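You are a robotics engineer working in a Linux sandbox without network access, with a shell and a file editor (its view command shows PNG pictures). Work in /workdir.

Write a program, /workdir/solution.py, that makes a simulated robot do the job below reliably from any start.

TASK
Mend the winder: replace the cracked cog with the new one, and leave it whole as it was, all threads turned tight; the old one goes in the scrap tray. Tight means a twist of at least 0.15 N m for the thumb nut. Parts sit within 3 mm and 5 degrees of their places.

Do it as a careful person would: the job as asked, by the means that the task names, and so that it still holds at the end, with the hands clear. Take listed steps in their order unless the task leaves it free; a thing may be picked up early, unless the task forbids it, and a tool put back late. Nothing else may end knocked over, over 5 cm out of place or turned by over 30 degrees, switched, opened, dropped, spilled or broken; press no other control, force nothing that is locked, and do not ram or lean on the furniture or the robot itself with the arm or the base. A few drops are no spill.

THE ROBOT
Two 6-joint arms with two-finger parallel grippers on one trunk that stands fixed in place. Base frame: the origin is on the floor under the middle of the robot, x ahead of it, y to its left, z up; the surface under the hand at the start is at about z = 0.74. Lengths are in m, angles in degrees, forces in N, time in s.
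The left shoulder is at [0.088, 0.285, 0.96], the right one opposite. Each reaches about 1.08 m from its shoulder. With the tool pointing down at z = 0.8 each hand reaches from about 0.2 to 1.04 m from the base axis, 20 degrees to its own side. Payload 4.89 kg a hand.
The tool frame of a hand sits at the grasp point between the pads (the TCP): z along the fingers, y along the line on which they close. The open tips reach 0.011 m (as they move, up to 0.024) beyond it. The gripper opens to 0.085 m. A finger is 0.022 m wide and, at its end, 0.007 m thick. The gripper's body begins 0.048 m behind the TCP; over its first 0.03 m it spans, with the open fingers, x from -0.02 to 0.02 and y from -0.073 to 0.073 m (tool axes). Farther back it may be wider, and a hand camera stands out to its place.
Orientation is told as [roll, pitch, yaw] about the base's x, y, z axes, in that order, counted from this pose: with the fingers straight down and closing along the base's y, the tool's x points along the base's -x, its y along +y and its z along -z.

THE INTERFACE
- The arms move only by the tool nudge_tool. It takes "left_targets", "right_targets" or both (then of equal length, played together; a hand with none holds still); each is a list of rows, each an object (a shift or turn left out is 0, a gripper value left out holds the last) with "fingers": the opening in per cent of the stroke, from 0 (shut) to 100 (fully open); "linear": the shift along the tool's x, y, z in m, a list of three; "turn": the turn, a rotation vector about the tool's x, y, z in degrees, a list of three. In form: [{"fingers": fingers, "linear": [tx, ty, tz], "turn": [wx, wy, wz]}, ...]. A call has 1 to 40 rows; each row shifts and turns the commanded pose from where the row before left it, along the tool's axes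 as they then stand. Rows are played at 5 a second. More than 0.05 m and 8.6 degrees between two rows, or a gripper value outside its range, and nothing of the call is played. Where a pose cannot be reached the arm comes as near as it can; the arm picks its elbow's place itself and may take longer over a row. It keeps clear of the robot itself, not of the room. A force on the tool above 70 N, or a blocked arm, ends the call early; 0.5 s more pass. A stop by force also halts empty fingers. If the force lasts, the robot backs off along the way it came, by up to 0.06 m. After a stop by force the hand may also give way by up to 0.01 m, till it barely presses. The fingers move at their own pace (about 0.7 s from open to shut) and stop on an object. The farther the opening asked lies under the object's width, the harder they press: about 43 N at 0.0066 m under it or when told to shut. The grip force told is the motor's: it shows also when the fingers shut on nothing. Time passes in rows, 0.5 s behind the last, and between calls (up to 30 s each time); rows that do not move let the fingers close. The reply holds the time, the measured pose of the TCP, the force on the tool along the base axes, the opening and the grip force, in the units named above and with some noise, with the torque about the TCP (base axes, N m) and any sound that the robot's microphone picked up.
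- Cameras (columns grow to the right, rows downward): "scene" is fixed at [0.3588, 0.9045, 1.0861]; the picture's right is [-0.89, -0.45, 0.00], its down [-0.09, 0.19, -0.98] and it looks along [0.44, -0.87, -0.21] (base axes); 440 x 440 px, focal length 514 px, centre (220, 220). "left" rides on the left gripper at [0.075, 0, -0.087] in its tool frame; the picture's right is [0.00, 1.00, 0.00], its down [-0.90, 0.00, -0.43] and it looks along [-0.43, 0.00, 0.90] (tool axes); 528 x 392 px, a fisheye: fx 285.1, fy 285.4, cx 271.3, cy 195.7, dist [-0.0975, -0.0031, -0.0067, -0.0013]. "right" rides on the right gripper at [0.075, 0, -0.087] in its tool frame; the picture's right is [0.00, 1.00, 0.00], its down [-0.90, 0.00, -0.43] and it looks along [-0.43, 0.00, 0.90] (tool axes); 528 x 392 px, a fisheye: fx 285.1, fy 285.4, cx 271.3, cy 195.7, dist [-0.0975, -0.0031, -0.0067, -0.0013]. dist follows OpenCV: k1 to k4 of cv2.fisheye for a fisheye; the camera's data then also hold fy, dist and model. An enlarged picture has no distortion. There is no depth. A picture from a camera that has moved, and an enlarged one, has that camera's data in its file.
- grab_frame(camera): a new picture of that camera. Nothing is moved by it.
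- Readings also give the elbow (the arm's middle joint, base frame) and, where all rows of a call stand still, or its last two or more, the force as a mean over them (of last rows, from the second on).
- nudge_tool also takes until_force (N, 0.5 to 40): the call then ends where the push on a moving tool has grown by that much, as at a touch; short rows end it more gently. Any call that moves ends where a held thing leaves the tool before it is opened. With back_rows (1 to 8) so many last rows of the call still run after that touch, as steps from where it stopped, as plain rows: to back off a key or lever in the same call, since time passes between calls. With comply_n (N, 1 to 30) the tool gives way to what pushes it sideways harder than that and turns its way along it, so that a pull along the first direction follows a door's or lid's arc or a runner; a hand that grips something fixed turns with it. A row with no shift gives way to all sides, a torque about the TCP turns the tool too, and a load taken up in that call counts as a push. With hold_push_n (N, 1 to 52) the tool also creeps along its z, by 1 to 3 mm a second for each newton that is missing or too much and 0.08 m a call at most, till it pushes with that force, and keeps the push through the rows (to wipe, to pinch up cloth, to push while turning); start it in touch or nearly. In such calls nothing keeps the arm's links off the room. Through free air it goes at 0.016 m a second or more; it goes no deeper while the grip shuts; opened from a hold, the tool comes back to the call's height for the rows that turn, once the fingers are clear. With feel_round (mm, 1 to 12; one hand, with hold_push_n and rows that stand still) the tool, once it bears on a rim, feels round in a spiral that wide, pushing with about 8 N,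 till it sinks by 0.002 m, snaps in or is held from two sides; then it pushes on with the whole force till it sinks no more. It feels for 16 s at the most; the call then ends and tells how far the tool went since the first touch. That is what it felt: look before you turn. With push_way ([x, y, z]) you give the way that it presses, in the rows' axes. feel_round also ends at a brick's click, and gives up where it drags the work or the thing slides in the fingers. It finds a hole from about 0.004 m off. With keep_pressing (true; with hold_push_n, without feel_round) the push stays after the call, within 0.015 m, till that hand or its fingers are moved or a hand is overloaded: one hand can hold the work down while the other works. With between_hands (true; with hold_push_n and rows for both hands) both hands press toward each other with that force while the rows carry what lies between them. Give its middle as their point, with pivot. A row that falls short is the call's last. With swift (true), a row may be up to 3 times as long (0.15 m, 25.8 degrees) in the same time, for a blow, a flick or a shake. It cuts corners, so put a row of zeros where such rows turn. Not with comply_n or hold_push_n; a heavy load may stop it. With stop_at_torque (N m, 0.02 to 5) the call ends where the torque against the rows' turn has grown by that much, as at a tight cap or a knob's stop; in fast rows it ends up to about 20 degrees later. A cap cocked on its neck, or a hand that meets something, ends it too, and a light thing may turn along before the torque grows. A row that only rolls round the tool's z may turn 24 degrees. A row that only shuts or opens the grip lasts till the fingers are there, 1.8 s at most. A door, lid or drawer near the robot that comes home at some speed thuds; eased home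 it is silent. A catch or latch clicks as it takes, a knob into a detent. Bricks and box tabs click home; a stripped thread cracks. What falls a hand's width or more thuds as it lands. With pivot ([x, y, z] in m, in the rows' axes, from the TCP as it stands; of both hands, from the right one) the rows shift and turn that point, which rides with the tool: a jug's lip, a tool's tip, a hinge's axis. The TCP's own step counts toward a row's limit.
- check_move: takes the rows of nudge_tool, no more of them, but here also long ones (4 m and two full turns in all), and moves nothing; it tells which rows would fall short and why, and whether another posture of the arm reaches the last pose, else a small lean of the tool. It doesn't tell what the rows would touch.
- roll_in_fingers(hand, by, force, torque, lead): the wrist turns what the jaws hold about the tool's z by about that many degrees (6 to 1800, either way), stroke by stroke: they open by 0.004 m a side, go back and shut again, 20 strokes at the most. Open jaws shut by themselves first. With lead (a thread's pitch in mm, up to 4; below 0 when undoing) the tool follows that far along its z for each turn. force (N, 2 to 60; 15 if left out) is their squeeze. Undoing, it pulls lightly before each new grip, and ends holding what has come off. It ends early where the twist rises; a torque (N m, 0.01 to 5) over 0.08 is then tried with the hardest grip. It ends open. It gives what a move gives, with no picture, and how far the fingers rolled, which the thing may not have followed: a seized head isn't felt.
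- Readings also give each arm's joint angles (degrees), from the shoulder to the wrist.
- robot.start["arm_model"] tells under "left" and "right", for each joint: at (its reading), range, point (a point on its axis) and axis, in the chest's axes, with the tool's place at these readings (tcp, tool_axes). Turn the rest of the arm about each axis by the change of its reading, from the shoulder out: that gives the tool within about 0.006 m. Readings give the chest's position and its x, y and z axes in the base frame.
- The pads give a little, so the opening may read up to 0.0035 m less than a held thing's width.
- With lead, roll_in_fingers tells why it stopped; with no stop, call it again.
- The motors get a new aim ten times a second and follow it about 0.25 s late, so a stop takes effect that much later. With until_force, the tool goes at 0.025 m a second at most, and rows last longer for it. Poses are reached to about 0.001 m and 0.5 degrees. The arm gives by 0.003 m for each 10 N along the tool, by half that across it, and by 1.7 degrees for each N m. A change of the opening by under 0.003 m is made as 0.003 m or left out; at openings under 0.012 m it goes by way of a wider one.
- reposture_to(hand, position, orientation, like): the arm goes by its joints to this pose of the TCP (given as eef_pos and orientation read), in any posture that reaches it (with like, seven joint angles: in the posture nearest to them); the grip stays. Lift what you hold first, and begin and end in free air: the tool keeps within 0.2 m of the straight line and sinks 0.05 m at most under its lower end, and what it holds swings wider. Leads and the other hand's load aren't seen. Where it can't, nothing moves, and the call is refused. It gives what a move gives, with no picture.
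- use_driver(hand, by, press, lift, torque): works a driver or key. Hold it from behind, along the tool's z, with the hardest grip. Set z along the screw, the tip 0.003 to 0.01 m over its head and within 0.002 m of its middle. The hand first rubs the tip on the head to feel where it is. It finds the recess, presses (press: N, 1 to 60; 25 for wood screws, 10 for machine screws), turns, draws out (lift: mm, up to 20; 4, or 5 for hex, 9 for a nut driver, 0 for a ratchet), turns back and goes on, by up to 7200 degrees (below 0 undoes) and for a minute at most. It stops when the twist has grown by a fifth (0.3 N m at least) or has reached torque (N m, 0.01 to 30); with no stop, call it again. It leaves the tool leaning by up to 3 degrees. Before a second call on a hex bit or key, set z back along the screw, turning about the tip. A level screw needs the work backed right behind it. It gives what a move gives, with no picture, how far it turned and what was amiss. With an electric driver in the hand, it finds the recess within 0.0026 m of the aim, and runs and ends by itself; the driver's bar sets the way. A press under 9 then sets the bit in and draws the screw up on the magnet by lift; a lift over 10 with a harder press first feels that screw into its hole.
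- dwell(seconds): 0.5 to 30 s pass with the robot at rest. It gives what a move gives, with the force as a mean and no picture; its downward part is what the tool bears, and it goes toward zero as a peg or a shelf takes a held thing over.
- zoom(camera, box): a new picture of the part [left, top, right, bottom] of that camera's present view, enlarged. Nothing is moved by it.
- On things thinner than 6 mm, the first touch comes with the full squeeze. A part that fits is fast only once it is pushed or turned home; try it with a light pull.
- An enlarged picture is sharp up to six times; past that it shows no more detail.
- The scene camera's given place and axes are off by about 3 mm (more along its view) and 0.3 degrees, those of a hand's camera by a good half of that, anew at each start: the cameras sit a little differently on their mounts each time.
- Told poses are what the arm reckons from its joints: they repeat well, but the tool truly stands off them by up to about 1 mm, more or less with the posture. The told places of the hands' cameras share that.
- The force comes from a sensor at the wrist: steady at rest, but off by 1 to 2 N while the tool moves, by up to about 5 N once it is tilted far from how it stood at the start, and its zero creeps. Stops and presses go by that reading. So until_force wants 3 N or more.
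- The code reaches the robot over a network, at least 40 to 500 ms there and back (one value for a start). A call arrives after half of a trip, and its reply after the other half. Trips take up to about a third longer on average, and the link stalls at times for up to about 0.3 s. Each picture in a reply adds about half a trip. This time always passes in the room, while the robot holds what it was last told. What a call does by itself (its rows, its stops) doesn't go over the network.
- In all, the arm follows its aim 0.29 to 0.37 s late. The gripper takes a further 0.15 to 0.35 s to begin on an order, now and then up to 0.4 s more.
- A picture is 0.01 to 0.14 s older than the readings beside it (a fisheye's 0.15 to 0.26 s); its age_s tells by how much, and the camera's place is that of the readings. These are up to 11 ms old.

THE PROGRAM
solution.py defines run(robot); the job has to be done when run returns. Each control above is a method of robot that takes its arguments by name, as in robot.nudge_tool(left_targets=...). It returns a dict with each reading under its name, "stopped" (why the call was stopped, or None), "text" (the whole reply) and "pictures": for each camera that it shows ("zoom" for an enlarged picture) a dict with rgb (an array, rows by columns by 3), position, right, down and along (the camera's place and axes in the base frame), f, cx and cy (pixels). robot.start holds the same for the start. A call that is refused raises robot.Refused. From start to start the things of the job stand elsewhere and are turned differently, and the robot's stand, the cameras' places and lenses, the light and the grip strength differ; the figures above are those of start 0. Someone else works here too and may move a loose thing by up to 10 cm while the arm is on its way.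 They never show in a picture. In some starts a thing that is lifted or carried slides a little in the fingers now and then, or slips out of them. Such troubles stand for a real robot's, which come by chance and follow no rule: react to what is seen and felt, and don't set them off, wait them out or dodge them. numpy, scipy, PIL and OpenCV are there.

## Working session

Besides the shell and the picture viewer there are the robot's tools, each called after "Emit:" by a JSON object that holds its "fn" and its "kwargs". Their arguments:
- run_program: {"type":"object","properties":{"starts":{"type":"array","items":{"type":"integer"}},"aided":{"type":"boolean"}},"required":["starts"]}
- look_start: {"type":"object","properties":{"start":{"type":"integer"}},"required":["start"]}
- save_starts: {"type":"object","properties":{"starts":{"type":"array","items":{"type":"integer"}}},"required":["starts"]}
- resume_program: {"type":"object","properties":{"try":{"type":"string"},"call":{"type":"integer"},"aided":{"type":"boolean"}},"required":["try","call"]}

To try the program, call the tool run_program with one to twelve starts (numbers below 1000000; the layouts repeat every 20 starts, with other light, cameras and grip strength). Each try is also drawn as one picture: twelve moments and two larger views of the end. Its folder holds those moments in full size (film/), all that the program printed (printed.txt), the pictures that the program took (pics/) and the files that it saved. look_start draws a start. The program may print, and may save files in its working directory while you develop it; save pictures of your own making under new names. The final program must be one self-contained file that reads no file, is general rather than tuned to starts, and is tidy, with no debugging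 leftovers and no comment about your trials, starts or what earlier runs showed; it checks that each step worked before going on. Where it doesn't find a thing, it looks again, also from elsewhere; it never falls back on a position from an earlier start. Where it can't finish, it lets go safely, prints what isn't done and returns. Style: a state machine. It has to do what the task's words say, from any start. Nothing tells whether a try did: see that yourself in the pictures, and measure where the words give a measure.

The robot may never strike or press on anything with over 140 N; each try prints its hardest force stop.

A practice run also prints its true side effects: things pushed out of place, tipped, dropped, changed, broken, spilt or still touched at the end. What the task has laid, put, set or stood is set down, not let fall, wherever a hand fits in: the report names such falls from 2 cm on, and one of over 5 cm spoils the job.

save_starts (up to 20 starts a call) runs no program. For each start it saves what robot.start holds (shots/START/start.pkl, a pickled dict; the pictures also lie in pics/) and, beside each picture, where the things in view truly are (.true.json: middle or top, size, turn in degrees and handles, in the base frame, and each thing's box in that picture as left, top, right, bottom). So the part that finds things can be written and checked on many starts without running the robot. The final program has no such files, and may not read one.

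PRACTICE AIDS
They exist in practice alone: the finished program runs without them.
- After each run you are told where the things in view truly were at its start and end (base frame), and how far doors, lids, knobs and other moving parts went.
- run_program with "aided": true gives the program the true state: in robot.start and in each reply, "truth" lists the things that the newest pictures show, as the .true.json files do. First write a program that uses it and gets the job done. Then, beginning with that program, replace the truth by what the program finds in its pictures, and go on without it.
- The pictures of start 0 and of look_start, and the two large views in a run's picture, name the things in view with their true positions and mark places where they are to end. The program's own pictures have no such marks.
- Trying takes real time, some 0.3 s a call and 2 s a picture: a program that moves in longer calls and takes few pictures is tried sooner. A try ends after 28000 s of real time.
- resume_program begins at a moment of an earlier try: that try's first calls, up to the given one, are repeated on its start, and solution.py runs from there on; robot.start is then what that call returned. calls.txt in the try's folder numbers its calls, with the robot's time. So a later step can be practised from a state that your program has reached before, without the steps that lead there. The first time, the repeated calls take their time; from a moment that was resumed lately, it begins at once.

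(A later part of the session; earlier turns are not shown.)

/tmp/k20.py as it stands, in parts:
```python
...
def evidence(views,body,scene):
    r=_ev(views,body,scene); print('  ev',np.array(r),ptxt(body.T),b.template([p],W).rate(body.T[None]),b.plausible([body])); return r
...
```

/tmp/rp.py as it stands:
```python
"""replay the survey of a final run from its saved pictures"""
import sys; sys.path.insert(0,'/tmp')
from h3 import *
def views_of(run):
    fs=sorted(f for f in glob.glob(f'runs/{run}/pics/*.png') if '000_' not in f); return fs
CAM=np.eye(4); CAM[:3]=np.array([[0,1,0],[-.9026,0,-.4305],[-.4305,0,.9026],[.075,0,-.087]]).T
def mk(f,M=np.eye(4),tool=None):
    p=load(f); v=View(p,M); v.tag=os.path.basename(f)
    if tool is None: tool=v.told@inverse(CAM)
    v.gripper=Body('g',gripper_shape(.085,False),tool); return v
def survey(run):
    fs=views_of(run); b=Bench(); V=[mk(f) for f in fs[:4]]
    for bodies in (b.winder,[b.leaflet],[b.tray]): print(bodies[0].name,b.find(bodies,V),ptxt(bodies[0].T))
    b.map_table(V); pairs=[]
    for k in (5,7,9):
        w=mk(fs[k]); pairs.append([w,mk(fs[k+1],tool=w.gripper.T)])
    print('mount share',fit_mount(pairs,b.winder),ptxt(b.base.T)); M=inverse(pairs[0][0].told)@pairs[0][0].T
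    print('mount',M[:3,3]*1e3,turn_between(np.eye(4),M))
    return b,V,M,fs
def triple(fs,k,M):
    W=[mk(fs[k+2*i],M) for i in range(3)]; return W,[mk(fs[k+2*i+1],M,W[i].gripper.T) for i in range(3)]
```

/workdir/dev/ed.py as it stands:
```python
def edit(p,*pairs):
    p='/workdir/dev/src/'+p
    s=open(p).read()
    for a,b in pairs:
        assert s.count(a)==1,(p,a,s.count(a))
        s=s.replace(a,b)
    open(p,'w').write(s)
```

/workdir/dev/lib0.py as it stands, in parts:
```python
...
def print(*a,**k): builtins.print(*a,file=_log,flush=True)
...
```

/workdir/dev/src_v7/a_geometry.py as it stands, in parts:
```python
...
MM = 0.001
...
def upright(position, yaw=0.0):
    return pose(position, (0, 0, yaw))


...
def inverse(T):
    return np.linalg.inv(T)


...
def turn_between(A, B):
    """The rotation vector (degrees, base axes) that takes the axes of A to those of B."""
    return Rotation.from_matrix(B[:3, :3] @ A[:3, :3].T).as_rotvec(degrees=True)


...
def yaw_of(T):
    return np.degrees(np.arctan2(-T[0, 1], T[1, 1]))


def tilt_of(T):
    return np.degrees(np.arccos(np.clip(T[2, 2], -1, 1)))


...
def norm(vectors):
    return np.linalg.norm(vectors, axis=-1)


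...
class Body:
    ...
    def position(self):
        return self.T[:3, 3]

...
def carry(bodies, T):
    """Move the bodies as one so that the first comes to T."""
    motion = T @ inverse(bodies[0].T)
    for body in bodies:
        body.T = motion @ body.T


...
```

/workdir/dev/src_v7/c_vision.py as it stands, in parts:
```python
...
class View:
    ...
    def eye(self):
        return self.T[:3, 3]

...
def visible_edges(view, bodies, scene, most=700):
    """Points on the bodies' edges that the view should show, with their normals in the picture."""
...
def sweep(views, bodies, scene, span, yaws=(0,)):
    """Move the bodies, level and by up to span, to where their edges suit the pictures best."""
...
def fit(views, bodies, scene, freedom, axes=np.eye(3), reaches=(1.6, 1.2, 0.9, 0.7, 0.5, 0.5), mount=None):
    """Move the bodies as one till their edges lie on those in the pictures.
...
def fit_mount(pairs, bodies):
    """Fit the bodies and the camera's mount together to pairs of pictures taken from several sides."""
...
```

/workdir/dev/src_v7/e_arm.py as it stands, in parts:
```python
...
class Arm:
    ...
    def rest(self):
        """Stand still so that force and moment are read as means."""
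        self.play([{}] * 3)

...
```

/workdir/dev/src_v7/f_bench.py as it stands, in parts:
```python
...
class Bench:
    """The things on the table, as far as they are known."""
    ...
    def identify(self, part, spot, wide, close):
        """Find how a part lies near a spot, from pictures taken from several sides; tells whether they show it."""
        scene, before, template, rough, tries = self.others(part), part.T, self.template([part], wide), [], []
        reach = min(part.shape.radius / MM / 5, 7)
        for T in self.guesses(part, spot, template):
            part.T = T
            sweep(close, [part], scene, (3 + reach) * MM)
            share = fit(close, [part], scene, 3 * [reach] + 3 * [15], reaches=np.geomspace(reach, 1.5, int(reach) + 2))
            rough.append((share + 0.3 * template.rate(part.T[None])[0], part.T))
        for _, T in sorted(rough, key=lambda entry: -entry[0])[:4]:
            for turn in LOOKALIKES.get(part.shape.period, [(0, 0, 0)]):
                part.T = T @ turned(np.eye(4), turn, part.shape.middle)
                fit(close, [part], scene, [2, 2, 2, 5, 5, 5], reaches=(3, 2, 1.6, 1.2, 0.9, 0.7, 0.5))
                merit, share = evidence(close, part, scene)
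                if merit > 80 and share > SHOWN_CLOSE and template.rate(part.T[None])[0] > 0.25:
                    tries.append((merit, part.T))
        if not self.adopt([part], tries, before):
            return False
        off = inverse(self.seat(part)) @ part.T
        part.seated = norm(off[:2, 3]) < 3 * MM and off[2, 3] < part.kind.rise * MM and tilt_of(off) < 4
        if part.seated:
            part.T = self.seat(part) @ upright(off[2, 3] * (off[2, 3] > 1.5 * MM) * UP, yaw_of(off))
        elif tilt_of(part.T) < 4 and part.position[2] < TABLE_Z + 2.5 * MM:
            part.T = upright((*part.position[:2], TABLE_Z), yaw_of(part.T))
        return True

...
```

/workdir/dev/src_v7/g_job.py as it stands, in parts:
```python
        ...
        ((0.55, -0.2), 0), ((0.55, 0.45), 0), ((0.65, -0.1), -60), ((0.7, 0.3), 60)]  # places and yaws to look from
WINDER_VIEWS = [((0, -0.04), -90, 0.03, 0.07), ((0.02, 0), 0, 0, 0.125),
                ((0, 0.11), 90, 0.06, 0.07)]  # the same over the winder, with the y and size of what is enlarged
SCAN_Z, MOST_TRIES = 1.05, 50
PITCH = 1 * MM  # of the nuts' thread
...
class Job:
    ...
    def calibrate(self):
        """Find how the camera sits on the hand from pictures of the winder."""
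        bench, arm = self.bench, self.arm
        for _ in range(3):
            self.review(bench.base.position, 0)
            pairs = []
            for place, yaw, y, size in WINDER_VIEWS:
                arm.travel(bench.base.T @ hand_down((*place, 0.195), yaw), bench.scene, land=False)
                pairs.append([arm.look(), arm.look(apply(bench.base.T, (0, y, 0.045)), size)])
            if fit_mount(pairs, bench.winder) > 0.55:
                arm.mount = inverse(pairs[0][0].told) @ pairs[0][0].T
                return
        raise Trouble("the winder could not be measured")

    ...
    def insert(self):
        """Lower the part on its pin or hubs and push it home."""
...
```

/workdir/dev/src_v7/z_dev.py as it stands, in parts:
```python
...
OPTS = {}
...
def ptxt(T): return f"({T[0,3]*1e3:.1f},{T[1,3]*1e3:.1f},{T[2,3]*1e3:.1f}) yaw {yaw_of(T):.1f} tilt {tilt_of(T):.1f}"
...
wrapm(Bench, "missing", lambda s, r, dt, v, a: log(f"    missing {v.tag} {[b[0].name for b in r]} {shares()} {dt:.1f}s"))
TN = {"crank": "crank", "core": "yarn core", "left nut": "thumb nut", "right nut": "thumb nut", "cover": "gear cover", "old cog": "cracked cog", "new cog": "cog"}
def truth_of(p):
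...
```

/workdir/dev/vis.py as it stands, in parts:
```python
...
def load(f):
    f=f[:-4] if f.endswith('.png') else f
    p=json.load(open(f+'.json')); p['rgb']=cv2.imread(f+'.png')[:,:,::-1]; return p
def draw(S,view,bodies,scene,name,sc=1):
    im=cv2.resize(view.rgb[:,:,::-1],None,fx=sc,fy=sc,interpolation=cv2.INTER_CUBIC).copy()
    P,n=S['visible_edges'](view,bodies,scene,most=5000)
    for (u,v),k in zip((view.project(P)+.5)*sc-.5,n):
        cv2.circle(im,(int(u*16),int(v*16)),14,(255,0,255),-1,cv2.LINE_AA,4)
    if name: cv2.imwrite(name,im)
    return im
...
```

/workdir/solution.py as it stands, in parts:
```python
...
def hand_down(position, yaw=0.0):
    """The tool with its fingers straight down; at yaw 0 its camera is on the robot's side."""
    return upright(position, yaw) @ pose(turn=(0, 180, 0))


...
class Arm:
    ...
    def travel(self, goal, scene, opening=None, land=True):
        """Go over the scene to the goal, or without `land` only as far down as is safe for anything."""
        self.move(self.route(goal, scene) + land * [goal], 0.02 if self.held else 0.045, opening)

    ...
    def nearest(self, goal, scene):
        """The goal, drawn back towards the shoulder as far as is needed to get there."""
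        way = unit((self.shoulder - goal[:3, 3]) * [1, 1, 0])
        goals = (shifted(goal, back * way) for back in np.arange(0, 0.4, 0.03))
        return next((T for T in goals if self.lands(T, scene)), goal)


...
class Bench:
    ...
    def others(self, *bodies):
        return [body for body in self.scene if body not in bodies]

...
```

View /tmp/m.png

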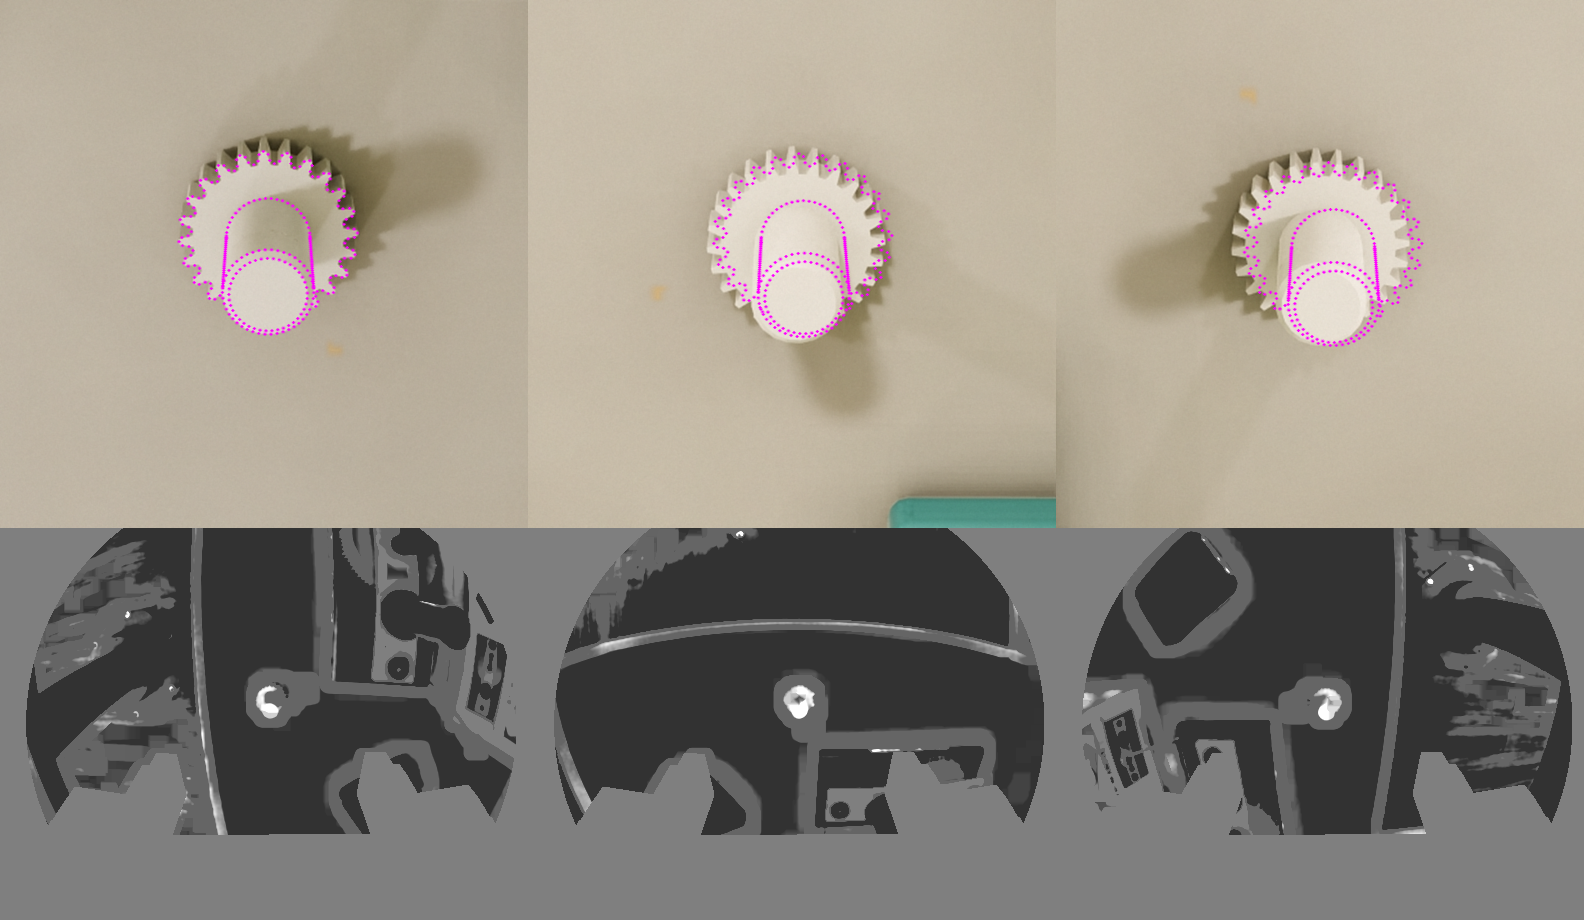

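```bash
cd /workdir && cat > /tmp/k21.py <<'E'
import sys; sys.path.insert(0,'/tmp')
from rp import *
run=sys.argv[1]
b,V,M,fs=survey(run); p=b.parts['new cog']; p.T=b.tray.T
W,C=triple(fs,11,M)
for v in C:
    p.T=upright((.569,.103,.74),-102); sweep([v],[p],b.scene,5*MM,np.arange(-7.5,7,2.5)); print(v.tag,fit([v],[p],b.scene,[2,2,0,0,0,3]),ptxt(p.T))
T0=b.base.T; ims=[]
for k in (5,7,9):
    w=mk(fs[k],M); z=mk(fs[k+1],M,w.gripper.T)
    carry(b.winder,T0); ims.append(draw(S,z,b.winder,b.scene,None))
    for vs in ([w],[z]):
        carry(b.winder,T0); sweep(vs,b.winder,b.scene,5*MM,(-.7,0,.7)); print(vs[0].tag,fit(vs,b.winder,b.scene,[2,2,0,0,0,1]),ptxt(b.base.T))
cv2.imwrite('/tmp/m.png',np.hstack(ims))
E
python3 /tmp/k21.py 033_start60
```

```text
winder True (699.5,258.7,740.0) yaw -0.2 tilt 0.0
leaflet True (841.1,283.9,744.0) yaw -2.3 tilt 60.0
tray True (738.0,-46.8,740.0) yaw -56.2 tilt 0.0
mount share 0.757851482242442 (700.2,260.3,740.0) yaw -0.6 tilt 0.0
mount [ 0.9   1.55 -2.75] [-0.01 -0.3   0.46]
030_zoom.png 0.896797153024911 (568.2,102.9,740.0) yaw -102.6 tilt 0.0
033_zoom.png 0.8678571428571429 (569.6,101.4,740.0) yaw -102.6 tilt 0.0
037_zoom.png 0.8785714285714286 (570.8,102.7,740.0) yaw -102.6 tilt 0.0
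018_left.png 0.7912912912912913 (700.0,260.2,740.0) yaw -0.6 tilt 0.0
019_zoom.png 0.835920177383592 (700.2,260.2,740.0) yaw -0.5 tilt 0.0
022_left.png 0.7090643274853801 (699.9,260.2,740.0) yaw -0.6 tilt 0.0
023_zoom.png 0.6769005847953217 (700.2,260.4,740.0) yaw -0.7 tilt 0.0
025_left.png 0.8661087866108786 (700.3,260.0,740.0) yaw -0.7 tilt 0.0
026_zoom.png 0.832579185520362 (700.2,260.4,740.0) yaw -0.6 tilt 0.0
```

View /tmp/m.png

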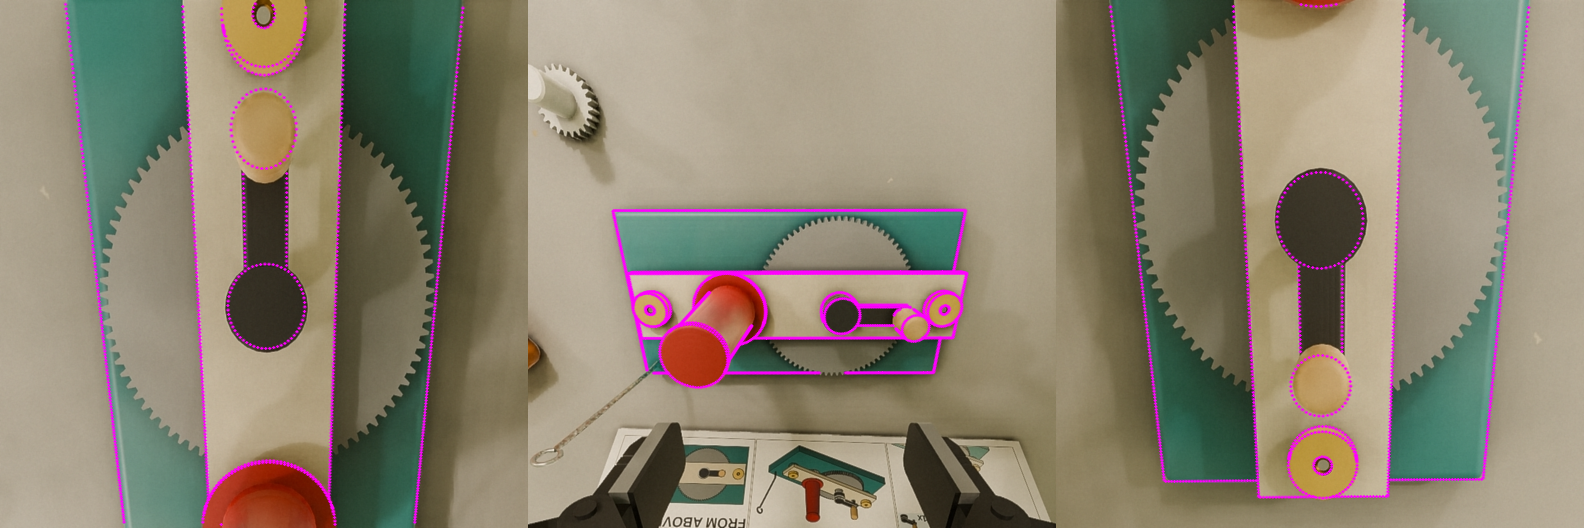

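```bash
cd /workdir && cat > /tmp/cal.py <<'E'
import sys; sys.path.insert(0,'/tmp')
from rp import *
cv2.setNumThreads(1)
def truth(s):
    out={}
    for f in glob.glob(f'shots/{s%20}/pics/*.true.json'):
        d=json.load(open(f)); d=d if isinstance(d,list) else d.get('things',d)
        for x in d: out[x['name']]=x
    return out
def data(run):
    s=int(run.split('start')[1]); tr=truth(s); fs=views_of(run)[:40]; J=[json.load(open(f[:-4]+'.json')) for f in fs]
    cog=np.array(tr['cog']['centre']); scan=[f for f,j in zip(fs,J) if 'left' in f][:4]
    pairs=[(fs[i-1],fs[i]) for i in range(1,len(fs)) if 'zoom' in fs[i] and 'left' in fs[i-1]]
    z=lambda f: J[fs.index(f)]['position'][2]
    k=next(i for i,(a,_) in enumerate(pairs) if abs(J[fs.index(a)]['right'][0])>.9)
    cal=pairs[k:k+3]; rest=pairs[k+3:]
    cogs=next((rest[i:i+3] for i in range(0,len(rest)-2,3) if norm(np.mean([J[fs.index(rest[i+d][0])]['position'] for d in (0,2)],0)[:2]-cog[:2])<.02),None)
    return tr,scan,cal,cogs
def bench_of(tr):
    b=Bench(); carry(b.winder,upright((*tr['gear cover']['centre'][:2],.74),0)); b.scene=list(b.winder); return b
def pair(ab,M=np.eye(4)):
    w=mk(ab[0],M); return [w,mk(ab[1],M,w.gripper.T)]
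def cog_places(b,tr,cogs,M):
    p=b.parts['new cog']; out=[]
    for ab in cogs:
        v=pair(ab,M)[1]; p.T=upright((*tr['cog']['centre'][:2],.74),tr['cog']['yaw']+90); sweep([v],[p],b.scene,5*MM,np.arange(-7.5,7,2.5)); s=fit([v],[p],b.scene,[2,2,0,0,0,3]); out.append([*p.position[:2]*1e3,s])
    return np.array(out)
RUNS=[r.split('/')[1] for r in sorted(glob.glob('runs/024_*')+glob.glob('runs/029_*')+glob.glob('runs/033_*'))]
E
cat > /tmp/k22.py <<'E'
import sys; sys.path.insert(0,'/tmp')
from cal import *
from multiprocessing import Pool
def one(run):
    tr,scan,cal,cogs=data(run); b=bench_of(tr); T0=b.base.T; pairs=[pair(ab) for ab in cal]
    sh=fit_mount(pairs,b.winder); M=inverse(pairs[0][0].told)@pairs[0][0].T
    txt=f'{run} {sh:.2f} off {(b.base.position-T0[:3,3])[:2]*1e3} yaw {yaw_of(b.base.T):5.2f} mount {M[:3,3]*1e3} {turn_between(np.eye(4),M)}'
    if cogs:
        c=cog_places(b,tr,cogs,M); txt+=f' cog d {(c[2]-c[0])[:2]/2} mid {(c[1]-(c[0]+c[2])/2)[:2]} sh {c[:,2].min():.2f}'
    return txt
with Pool(2) as P:
    for t in P.imap(one,RUNS): print(t,flush=True)
E
python3 /tmp/k22.py
```

```text
024_start32 0.77 off [-0.57 -0.36] yaw -0.39 mount [ 1.58 -0.56  0.57] [-0.2  -0.13  0.34] cog d [ 0.41 -0.09] mid [ 0.12 -0.54] sh 0.89
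024_start33 0.74 off [ 0.51 -0.59] yaw -0.24 mount [ 0.71  1.43 -0.46] [-0.04 -0.29  0.12] cog d [0.21 0.12] mid [ 0.41 -0.26] sh 0.89
024_start34 0.76 off [-0.46 -1.66] yaw -0.53 mount [-0.13  1.09  0.96] [-0.11 -0.48  0.65] cog d [0.98 0.16] mid [ 0.08 -1.22] sh 0.90
024_start35 0.78 off [-1.24  0.13] yaw -0.37 mount [ 0.49 -0.79 -0.59] [ 0.02 -0.23  0.32] cog d [0.72 0.16] mid [ 0.08 -0.75] sh 0.90
024_start36 0.67 off [-0.38 -0.1 ] yaw -0.44 mount [0.7  0.68 1.72] [ 0.01 -0.3   0.32] cog d [0.71 0.11] mid [ 0.04 -1.  ] sh 0.87
024_start37 0.77 off [-1.02 -0.52] yaw -0.15 mount [ 1.26 -2.18 -4.55] [-0.16 -0.14  0.46] cog d [0.04 0.37] mid [ 0.11 -0.15] sh 0.87
024_start38 0.76 off [0.16 0.36] yaw  0.12 mount [ 0.7  -1.88  0.3 ] [-0.17  0.2  -0.1 ] cog d [-0.21  0.29] mid [-0.02  0.18] sh 0.85
024_start39 0.76 off [ 1.01 -0.67] yaw -0.34 mount [0.19 1.02 3.56] [ 0.15 -0.26 -0.06] cog d [ 0.31 -0.29] mid [-0.11 -0.31] sh 0.80
024_start40 0.76 off [0.21 0.21] yaw -0.14 mount [1.43 1.12 0.94] [-0.01 -0.19 -0.32] cog d [ 0.47 -0.09] mid [ 0.21 -0.46] sh 0.87
024_start41 0.78 off [0.02 0.12] yaw -0.08 mount [-0.64 -0.7   0.21] [-0.2  -0.17  0.04] cog d [0.31 0.18] mid [0.21 0.11] sh 0.89
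024_start42 0.76 off [0.   0.25] yaw  0.26 mount [-0.04  1.95 -1.44] [ 0.   -0.06 -0.34] cog d [-0.2   0.13] mid [0.24 0.36] sh 0.81
024_start43 0.74 off [-0.51 -0.01] yaw  0.16 mount [-0.31  0.05  2.42] [ 0.07  0.09 -0.27] cog d [-0.53  0.09] mid [-0.04 -0.07] sh 0.86
029_start44 0.75 off [ 0.2  -0.24] yaw -0.24 mount [ 1.78 -0.98 -3.48] [-0.01 -0.28 -0.02] cog d [0.35 0.14] mid [ 0.13 -0.51] sh 0.90
029_start45 0.76 off [-0.04  0.94] yaw -0.25 mount [ 2.53  1.63 -2.03] [-0.1  -0.3   0.21] cog d [0.39 0.48] mid [ 0.35 -0.49] sh 0.89
029_start46 0.74 off [-0.37  0.04] yaw -0.05 mount [-0.34 -0.83 -2.18] [-0.38 -0.21 -0.02] cog d [0.14 0.21] mid [ 0.08 -0.44] sh 0.84
029_start47 0.78 off [0.02 0.07] yaw -0.16 mount [ 1.29 -0.31 -1.67] [-0.2  -0.21  0.14] cog d [0.51 0.39] mid [ 0.35 -0.43] sh 0.88
029_start48 0.75 off [ 0.61 -0.41] yaw -0.17 mount [-0.5   0.11  0.83] [-0.03 -0.24 -0.16] cog d [ 0.25 -0.01] mid [ 0.14 -0.17] sh 0.87
029_start49 0.76 off [ 0.28 -0.74] yaw  0.03 mount [0.09 0.67 1.35] [-0.14 -0.1  -0.23]
029_start50 0.74 off [-0.16 -0.31] yaw -0.43 mount [ 1.96 -1.15  2.18] [-0.26 -0.31  0.03] cog d [0.44 0.23] mid [ 0.04 -0.47] sh 0.87
029_start51 0.76 off [-0.56 -0.05] yaw  0.05 mount [1.84 0.57 2.57] [-0.19  0.03  0.1 ] cog d [-0.11  0.23] mid [ 0.38 -0.11] sh 0.88
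029_start52 0.74 off [ 0.48 -0.25] yaw -0.23 mount [ 1.   -0.46 -1.81] [ 0.02 -0.15  0.05] cog d [0.22 0.23] mid [ 0.4  -0.53] sh 0.80
029_start53 0.77 off [0.4  0.11] yaw  0.06 mount [0.13 0.48 2.25] [ 0.07 -0.1  -0.01] cog d [-0.13  0.2 ] mid [ 0.06 -0.2 ] sh 0.91
029_start54 0.69 off [ 0.25 -0.94] yaw -0.37 mount [-0.48 -0.9   1.16] [-0.1  -0.03  0.14] cog d [ 0.95 -0.14] mid [-0.22 -1.06] sh 0.84
029_start55 0.76 off [-0.13 -0.42] yaw -0.27 mount [-1.47  0.2   1.05] [-0.02 -0.08  0.02] cog d [0.56 0.12] mid [ 0.01 -0.53] sh 0.88
033_start56 0.79 off [-0.19  0.42] yaw -0.25 mount [2.7  0.48 2.27] [ 0.08 -0.21  0.03] cog d [0.46 0.07] mid [ 0.05 -0.57] sh 0.90
033_start57 0.71 off [ 0.07 -0.31] yaw -0.06 mount [-1.12 -0.46 -3.19] [-0.12 -0.31  0.05] cog d [0.04 0.38] mid [0.29 0.09] sh 0.89
033_start58 0.77 off [0.17 0.31] yaw -0.04 mount [ 1.72 -0.85  4.11] [-0.05  0.12 -0.23] cog d [0.2  0.32] mid [0.22 0.1 ] sh 0.89
033_start59 0.71 off [-1.28 -0.02] yaw -0.51 mount [ 2.22 -0.56 -2.33] [-0.34 -0.39  0.52] cog d [ 1.04 -0.08] mid [ 0.03 -0.87] sh 0.77
033_start60 0.76 off [0.16 0.3 ] yaw -0.60 mount [ 0.89  1.55 -2.75] [-0.01 -0.3   0.46] cog d [ 1.31 -0.08] mid [ 0.08 -1.43] sh 0.87
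033_start61 0.73 off [0.76 0.27] yaw  0.04 mount [ 1.05 -1.03  0.47] [ 0.12 -0.07 -0.09] cog d [ 0.11 -0.02] mid [ 0.1  -0.27] sh 0.86
033_start62 0.79 off [ 0.22 -0.14] yaw -0.36 mount [ 1.53  0.06 -0.1 ] [-0.18 -0.12  0.23] cog d [0.6  0.04] mid [-0.12 -0.29] sh 0.90
033_start63 0.76 off [-0.67  0.06] yaw -0.21 mount [ 0.16  2.16 -4.63] [-0.27 -0.22  0.12] cog d [0.32 0.2 ] mid [ 0.09 -0.66] sh 0.92
033_start64 0.69 off [-0.24 -0.38] yaw -0.08 mount [ 1.32 -1.24  2.15] [-0.02 -0.13 -0.3 ] cog d [-0.02  0.14] mid [ 0.14 -0.02] sh 0.86
033_start65 0.78 off [ 0.14 -0.41] yaw  0.05 mount [ 0.02 -1.21 -1.1 ] [-0.01  0.05 -0.15] cog d [-0.02  0.23] mid [0.22 0.03] sh 0.87
033_start66 0.77 off [-0.32  0.06] yaw -0.02 mount [ 0.97 -0.36  2.43] [-0.21 -0.18 -0.04] cog d [0.11 0.25] mid [ 0.23 -0.15] sh 0.85
033_start67 0.78 off [ 0.16 -0.11] yaw -0.17 mount [-0.67 -1.19  2.18] [-0.24 -0.2   0.09] cog d [0.45 0.29] mid [ 0.26 -0.43] sh 0.88
```

```bash
cd /workdir && cat > /tmp/k23.py <<'E'
import sys; sys.path.insert(0,'/tmp')
from cal import *
from multiprocessing import Pool
def one(run):
    tr,scan,cal,cogs=data(run); res=[]
    for mode in (0,1):
        b=bench_of(tr); T0=b.base.T; pairs=[pair(ab) for ab in cal]
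        if mode: pairs+=[[mk(f)] for f in scan]
        sh=fit_mount(pairs,b.winder); M=inverse(pairs[0][0].told)@pairs[0][0].T
        r=[sh,*(b.base.position-T0[:3,3])[:2]*1e3,yaw_of(b.base.T)]
        if cogs: c=cog_places(b,tr,cogs,M); r+=[*(c[2]-c[0])[:2]/2,*(c[1]-(c[0]+c[2])/2)[:2]]
        else: r+=[0]*4
        res.append(r)
    return run,np.array(res)
A=[]
with Pool(2) as P:
    for run,r in P.imap(one,RUNS): print(run,r[0,3:],'|',r[1],flush=True); A.append(r)
A=np.array(A); print('mean',A.mean(0)); print('rms',np.sqrt((A**2).mean(0))); print('max',abs(A).max(0))
E
python3 /tmp/k23.py
```

```text
024_start32 [-0.39  0.41 -0.09  0.12 -0.54] | [ 0.71 -0.38 -0.25 -0.03 -0.23  0.12  0.21  0.13]
024_start33 [-0.24  0.21  0.12  0.41 -0.26] | [ 0.7   0.57 -0.56 -0.11 -0.04  0.07  0.31  0.  ]
024_start34 [-0.53  0.98  0.16  0.08 -1.22] | [ 0.68 -0.23 -1.55 -0.12  0.08  0.45  0.38 -0.33]
024_start35 [-0.37  0.72  0.16  0.08 -0.75] | [ 0.74 -1.16  0.13 -0.21  0.4   0.32  0.22 -0.44]
024_start36 [-0.44  0.71  0.11  0.04 -1.  ] | [ 0.6  -0.23 -0.13 -0.17  0.15 -0.06 -0.12 -0.44]
024_start37 [-0.15  0.04  0.37  0.11 -0.15] | [ 0.71 -0.99 -0.52 -0.09 -0.08  0.44  0.18 -0.02]
024_start38 [ 0.12 -0.21  0.29 -0.02  0.18] | [ 0.72  0.09  0.3  -0.01 -0.01  0.23 -0.02 -0.  ]
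024_start39 [-0.34  0.31 -0.29 -0.11 -0.31] | [ 0.72  1.15 -0.62 -0.12 -0.19 -0.41 -0.24  0.2 ]
024_start40 [-0.14  0.47 -0.09  0.21 -0.46] | [ 0.71  0.24  0.15 -0.12  0.3  -0.17  0.14 -0.28]
024_start41 [-0.08  0.31  0.18  0.21  0.11] | [ 0.75  0.04  0.04 -0.05  0.18  0.    0.03  0.25]
024_start42 [ 0.26 -0.2   0.13  0.24  0.36] | [ 0.73 -0.18  0.08 -0.03  0.33 -0.07  0.04 -0.16]
024_start43 [ 0.16 -0.53  0.09 -0.04 -0.07] | [ 0.68 -0.58 -0.17  0.02 -0.33  0.25  0.12 -0.26]
029_start44 [-0.24  0.35  0.14  0.13 -0.51] | [ 0.68  0.27 -0.25 -0.13  0.05  0.23  0.23 -0.22]
029_start45 [-0.25  0.39  0.48  0.35 -0.49] | [ 0.73  0.09  0.98 -0.   -0.14  0.39  0.26  0.06]
029_start46 [-0.05  0.14  0.21  0.08 -0.44] | [ 0.71 -0.38  0.04 -0.04  0.08  0.25  0.12 -0.38]
029_start47 [-0.16  0.51  0.39  0.35 -0.43] | [ 0.72  0.06  0.06 -0.07  0.26  0.47  0.43 -0.18]
029_start48 [-0.17  0.25 -0.01  0.14 -0.17] | [ 0.71  0.66 -0.48 -0.09 -0.03  0.17  0.34  0.11]
029_start49 [0.03 0.   0.   0.   0.  ] | [ 0.68  0.26 -0.79 -0.    0.    0.    0.    0.  ]
029_start50 [-0.43  0.44  0.23  0.04 -0.47] | [ 0.7   0.   -0.23 -0.12 -0.24  0.13 -0.06  0.21]
029_start51 [ 0.05 -0.11  0.23  0.38 -0.11] | [ 0.69 -0.59 -0.03  0.01 -0.04  0.4   0.55 -0.17]
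029_start52 [-0.23  0.22  0.23  0.4  -0.53] | [ 0.67  0.54 -0.26 -0.11 -0.02  0.54  0.67 -0.25]
029_start53 [ 0.06 -0.13  0.2   0.06 -0.2 ] | [ 0.74  0.43  0.11  0.12 -0.26  0.21  0.05 -0.05]
029_start54 [-0.37  0.95 -0.14 -0.22 -1.06] | [ 0.6   0.41 -1.04 -0.08  0.26  0.01 -0.07 -0.35]
029_start55 [-0.27  0.56  0.12  0.01 -0.53] | [ 0.73 -0.08 -0.43 -0.17  0.37  0.12  0.   -0.34]
033_start56 [-0.25  0.46  0.07  0.05 -0.57] | [ 0.77 -0.03  0.5   0.05 -0.16  0.04  0.01  0.07]
033_start57 [-0.06  0.04  0.38  0.29  0.09] | [ 0.67  0.06 -0.37 -0.06 -0.06  0.42  0.32  0.18]
033_start58 [-0.04  0.2   0.32  0.22  0.1 ] | [0.72 0.2  0.31 0.05 0.01 0.42 0.3  0.31]
033_start59 [-0.51  1.04 -0.08  0.03 -0.87] | [ 0.66 -1.04 -0.01 -0.09  0.17 -0.14 -0.03 -0.  ]
033_start60 [-0.6   1.31 -0.08  0.08 -1.43] | [ 0.7   0.4   0.39 -0.13  0.25  0.03  0.18 -0.38]
033_start61 [ 0.04  0.11 -0.02  0.1  -0.27] | [ 0.69  0.76  0.2   0.04  0.04 -0.07  0.04 -0.2 ]
033_start62 [-0.36  0.6   0.04 -0.12 -0.29] | [ 0.75  0.32 -0.09 -0.14  0.12  0.06 -0.1   0.18]
033_start63 [-0.21  0.32  0.2   0.09 -0.66] | [ 0.71 -0.61  0.09 -0.08  0.02  0.42  0.31 -0.36]
033_start64 [-0.08 -0.02  0.14  0.14 -0.02] | [ 0.61 -0.27 -0.39 -0.13 -0.01  0.35  0.35 -0.02]
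033_start65 [ 0.05 -0.02  0.23  0.22  0.03] | [ 0.75  0.06 -0.49 -0.1   0.25  0.35  0.33 -0.23]
033_start66 [-0.02  0.11  0.25  0.23 -0.15] | [ 0.73 -0.32 -0.   -0.02  0.11  0.06  0.03 -0.14]
033_start67 [-0.17  0.45  0.29  0.26 -0.43] | [ 0.73  0.26 -0.1   0.02  0.04  0.25  0.22 -0.03]
mean [[ 0.75 -0.06 -0.14 -0.18  0.32  0.14  0.13 -0.38]
 [ 0.7  -0.   -0.15 -0.06  0.04  0.17  0.16 -0.1 ]]
rms [[0.75 0.51 0.47 0.27 0.49 0.21 0.2  0.55]
 [0.7  0.5  0.47 0.1  0.19 0.28 0.25 0.23]]
max [[0.79 1.28 1.66 0.6  1.31 0.48 0.41 1.43]
 [0.77 1.16 1.55 0.21 0.4  0.54 0.67 0.44]]
```

```bash
cd /workdir && ls /tmp/*.py | tr '\n' ' '; echo; cat /tmp/h7.py; grep -l "identify" runs/0*/log.txt | wc -l
```

```text
/tmp/cal.py /tmp/e.py /tmp/e1.py /tmp/e2.py /tmp/e3.py /tmp/e4.py /tmp/e5.py /tmp/e6.py /tmp/g1.py /tmp/g2.py /tmp/g3.py /tmp/g4.py /tmp/g5.py /tmp/g6.py /tmp/g7.py /tmp/g8.py /tmp/h1.py /tmp/h2.py /tmp/h3.py /tmp/h4.py /tmp/h5.py /tmp/h6.py /tmp/h7.py /tmp/k1.py /tmp/k10.py /tmp/k11.py /tmp/k12.py /tmp/k2.py /tmp/k20.py /tmp/k21.py /tmp/k22.py /tmp/k23.py /tmp/k3.py /tmp/k4.py /tmp/k5.py /tmp/k6.py /tmp/k7.py /tmp/k8.py /tmp/k9.py /tmp/o_drop.py /tmp/o_lean.py /tmp/o_none.py /tmp/o_s.py /tmp/p.py /tmp/rp.py /tmp/snap.py /tmp/t1.py /tmp/t2.py /tmp/t3.py /tmp/t4.py /tmp/t5.py /tmp/t6.py /tmp/t7.py /tmp/t8.py 
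import sys,time; sys.path.insert(0,'dev')
from vis import *
exec(source('abcdefg')); S=globals()
np.set_printoptions(precision=0,suppress=True,linewidth=200)
class R: pass
rng=np.random.default_rng(int(sys.argv[1]))
for it in range(int(sys.argv[2])):
    s=rng.integers(20)
    r=R(); r.start=pickle.load(open(f'shots/{s}/start.pkl','rb'))
    j=Job(r); b=j.bench; bs,tr=true_bodies(S,s)
    carry(b.winder,bs['base'].T); b.tray.T=bs['tray'].T; b.parts['new cog'].T=bs['new'].T
    t=tr['leaflet']; b.leaflet.T=upright([*t['centre'][:2],0.74],t['yaw']+90)@pose([-0.098,0,0])@LEAFLET_LEAN
    b.scene=b.winder+[b.tray,b.leaflet,b.parts['new cog']]
    V=[mkview(S,f'out/sv{s}/o{i}w') for i in range(4)]; b.map_table(V)
    k=rng.choice([0,0,1,2,2,3,3,5,5])
    for j.task,n in STEPS[:k]:
        p=j.part=b.parts[n]; arm=j.left; g=b.grasp(arm,p,True)
        arm.aim=arm.tool=p.T@g.T; arm.hold(p,inverse(g.T)); p.seated=False
        p.T=b.free_place(arm,g,apply(b.base.T,(0, 0.29, 0) if p.kind is COVERS else (-0.125, p.seat[1, 3], 0)),j.left); arm.held=None
    j.task,n=STEPS[k]; p=j.part=b.parts[n]; p.seated=False
    rests=p.resting_turns().as_rotvec(degrees=True); ter=Terrain(b.others(p),0)
    while 1:
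        T=upright(apply(b.base.T,(rng.uniform(-.15,.09),p.seat[1,3]+rng.uniform(-.07,.07),0)),rng.uniform(0,360))@pose(turn=rests[rng.integers(len(rests))])
        pts=apply(T,p.shape.points); T=shifted(T,ter.depth(pts)*UP); pts=apply(T,p.shape.points)
        h=ter.heights[Terrain.cells(pts)]
        if h.max()-h.min()<.003: break
    p.T=T; W=inverse(b.base.T)@T; out=f'{s} {n} at {W[:3,3]*1e3} tilt {tilt_of(T):.0f}:'; t0=time.time()
    for hop in range(5):
        g=None
        for u,arm in product((True,False),(j.left,j.right)):
            g=b.grasp(arm,p,u)
            if g: break
        if g is None: out+=' NOGRASP'; break
        if g.upright: out+=' up'; break
        off=apply(inverse(g.T),g.point)*1e3
        out+=f' [{arm.side[0]} sl{180-tilt_of(g.T):.0f} {lean_and_yaw(p.T@g.T)} x{off[0]:.0f} d{24-off[2]:.0f} pl{g.play}'
        arm.aim=arm.tool=p.T@g.T; arm.hold(p,inverse(g.T))
        T=b.free_place(arm,g,p.position,j.left); arm.held=None
        if T is None: out+=' NOPLACE]'; break
        p.T=T; out+=f' -> t{tilt_of(T):.0f} {lean_and_yaw(T@g.T)}]'
    print(out,f'{time.time()-t0:.0f}s',flush=True)
37
```

```bash
cd /workdir && cat > /tmp/k24.py <<'E'
import sys; sys.path.insert(0,'/tmp')
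from cal import *
import h3
from multiprocessing import Pool
def ev2(views, body, scene):
    T, shown, count = body.T, 0, 0
    for view in views:
        points = len(visible_edges(view, [body], scene)[0])
        sweep([view],[body],scene,1.6*MM)
        shown += points * fit([view], [body], scene, [0.7, 0.7, 0, 0, 0, 0], reaches=(0.8, 0.5))
        count += points
        body.T = T
    return shown - 0.3 * count, shown / max(count, 30)
def one(run):
    tr,scan,cal,cogs=data(run); res=[]
    if not cogs: return run,''
    for mode in (0,1):
        b=bench_of(tr); pairs=[pair(ab) for ab in cal]
        if mode: pairs+=[[mk(f)] for f in scan]
        sh=fit_mount(pairs,b.winder); M=inverse(pairs[0][0].told)@pairs[0][0].T
        P=[pair(ab,M) for ab in cogs]; W,C=[x[0] for x in P],[x[1] for x in P]; p=b.parts['new cog']; seen=[]
        def spy(views,body,scene):
            r=evidence(views,body,scene); seen.append((r[1],ev2(views,body,scene)[1],tilt_of(body.T))); return r
        h3.evidence=spy
        ok=b.identify(p,np.array(tr['cog']['centre']),W,C); s=np.array(seen)
        res.append(f"{ok} {s[:,0].max():.2f} {s[:,1].max():.2f} tilt {tilt_of(p.T):.1f} z {p.position[2]*1e3:.1f} wrong {s[s[:,2]>20,:2].max(0,initial=0)}")
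    return run,' | '.join(res)
with Pool(2) as P:
    for run,r in P.imap(one,RUNS): print(run,r,flush=True)
E
timeout 570 python3 /tmp/k24.py
```

```text
024_start32 True 0.90 0.91 tilt 0.0 z 740.0 wrong [0. 0.] | True 0.91 0.91 tilt 0.0 z 740.0 wrong [0. 0.]
024_start33 True 0.92 0.91 tilt 0.0 z 740.0 wrong [0. 0.] | True 0.92 0.92 tilt 0.0 z 740.0 wrong [0. 0.]
024_start34 True 0.56 0.70 tilt 0.0 z 740.0 wrong [0. 0.] | True 0.92 0.92 tilt 0.0 z 740.0 wrong [0. 0.]
024_start35 True 0.84 0.89 tilt 0.0 z 740.0 wrong [0. 0.] | True 0.90 0.90 tilt 0.0 z 740.0 wrong [0. 0.]
024_start36 True 0.69 0.80 tilt 0.0 z 740.0 wrong [0. 0.] | True 0.88 0.88 tilt 0.0 z 740.0 wrong [0. 0.]
024_start37 True 0.88 0.87 tilt 0.0 z 740.0 wrong [0. 0.] | True 0.88 0.87 tilt 0.0 z 740.0 wrong [0. 0.]
024_start38 True 0.88 0.88 tilt 0.0 z 740.0 wrong [0. 0.] | True 0.89 0.88 tilt 0.0 z 740.0 wrong [0. 0.]
024_start39 True 0.82 0.82 tilt 0.0 z 740.0 wrong [0. 0.] | True 0.82 0.82 tilt 0.0 z 740.0 wrong [0. 0.]
024_start40 True 0.87 0.89 tilt 0.0 z 740.0 wrong [0. 0.] | True 0.89 0.89 tilt 0.0 z 740.0 wrong [0. 0.]
024_start41 True 0.90 0.91 tilt 0.0 z 740.0 wrong [0. 0.] | True 0.91 0.91 tilt 0.0 z 740.0 wrong [0. 0.]
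024_start42 True 0.83 0.83 tilt 0.0 z 740.0 wrong [0. 0.] | True 0.83 0.83 tilt 0.0 z 740.0 wrong [0. 0.]
024_start43 True 0.80 0.88 tilt 0.0 z 740.0 wrong [0. 0.] | True 0.88 0.88 tilt 0.0 z 740.0 wrong [0. 0.]
029_start44 True 0.91 0.90 tilt 0.0 z 740.0 wrong [0. 0.] | True 0.91 0.91 tilt 0.0 z 740.0 wrong [0. 0.]
029_start45 True 0.90 0.90 tilt 0.0 z 740.0 wrong [0. 0.] | True 0.90 0.90 tilt 0.0 z 740.0 wrong [0. 0.]
029_start46 True 0.86 0.86 tilt 0.0 z 740.0 wrong [0. 0.] | True 0.86 0.86 tilt 0.0 z 740.0 wrong [0. 0.]
029_start47 True 0.89 0.89 tilt 0.0 z 740.0 wrong [0. 0.] | True 0.90 0.90 tilt 0.0 z 740.0 wrong [0. 0.]
029_start48 True 0.90 0.90 tilt 0.0 z 740.0 wrong [0. 0.] | True 0.91 0.91 tilt 0.0 z 740.0 wrong [0. 0.]
029_start49 
029_start50 True 0.88 0.88 tilt 0.0 z 740.0 wrong [0. 0.] | True 0.88 0.88 tilt 0.0 z 740.0 wrong [0. 0.]
029_start51 True 0.91 0.90 tilt 0.0 z 740.0 wrong [0. 0.] | True 0.90 0.90 tilt 0.0 z 740.0 wrong [0. 0.]
029_start52 True 0.86 0.86 tilt 0.0 z 740.0 wrong [0. 0.] | True 0.86 0.86 tilt 0.0 z 740.0 wrong [0. 0.]
```

```bash
cd /workdir && python3 - <<'E'
import sys; sys.path.insert(0,'dev'); from ed import edit
edit('g_job.py',
('''WINDER_VIEWS = [((0, -0.04), -90, 0.03, 0.07), ((0.02, 0), 0, 0, 0.125),
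                ((0, 0.11), 90, 0.06, 0.07)]  # the same over the winder, with the y and size of what is enlarged
''','''WINDER_VIEWS = [  # the same over the winder, with the y and size of what is enlarged
    ((-0.03, -0.18), 0, -0.03, 0.12), ((0, -0.04), -90, 0.03, 0.07), ((0.02, 0), 0, 0, 0.125),
    ((0, 0.11), 90, 0.06, 0.07), ((-0.03, 0.18), 0, 0.03, 0.12)]
'''),
('''                arm.travel(bench.base.T @ hand_down((*place, 0.195), yaw), bench.scene, land=False)
''','''                arm.travel(arm.nearest(bench.base.T @ hand_down((*place, 0.195), yaw), []), bench.scene, land=False)
'''))
E
cat > /tmp/o_cal.py <<'E'
_fm=fit_mount
def fit_mount(pairs,bodies):
    r=_fm(pairs,bodies); M=inverse(pairs[0][0].told)@pairs[0][0].T
    print("mount",round(r,2),ptxt(bodies[0].T),M[:3,3]*1e3,turn_between(np.eye(4),M)); return r
_id=Bench.identify
def identify(s,p,spot,W,C):
    r=_id(s,p,spot,W,C); T=p.T; c=[]
    if r:
        for v in C: fit([v],[p],s.scene,[2,2,0,0,0,3]); c.append(p.position[:2]*1e3); p.T=T
        print("cog share %.2f"%evidence(C,p,s.others(p))[1],ptxt(T),"d",(c[2]-c[0])/2,"mid",c[1]-(c[0]+c[2])/2)
    return r
Bench.identify=identify
def _hook(j,name):
    if name=="next_step": return "stop"
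OPTS["hook"]=_hook
E
python3 dev/build.py opts=/tmp/o_cal.py && cd /tmp/imp && python3 -c "
import runpy; d=runpy.run_path('/workdir/solution.py'); print('ok', d['run'])"
```

```text
2022 lines
ok <function run at 0x7f321eb6afc0>
```

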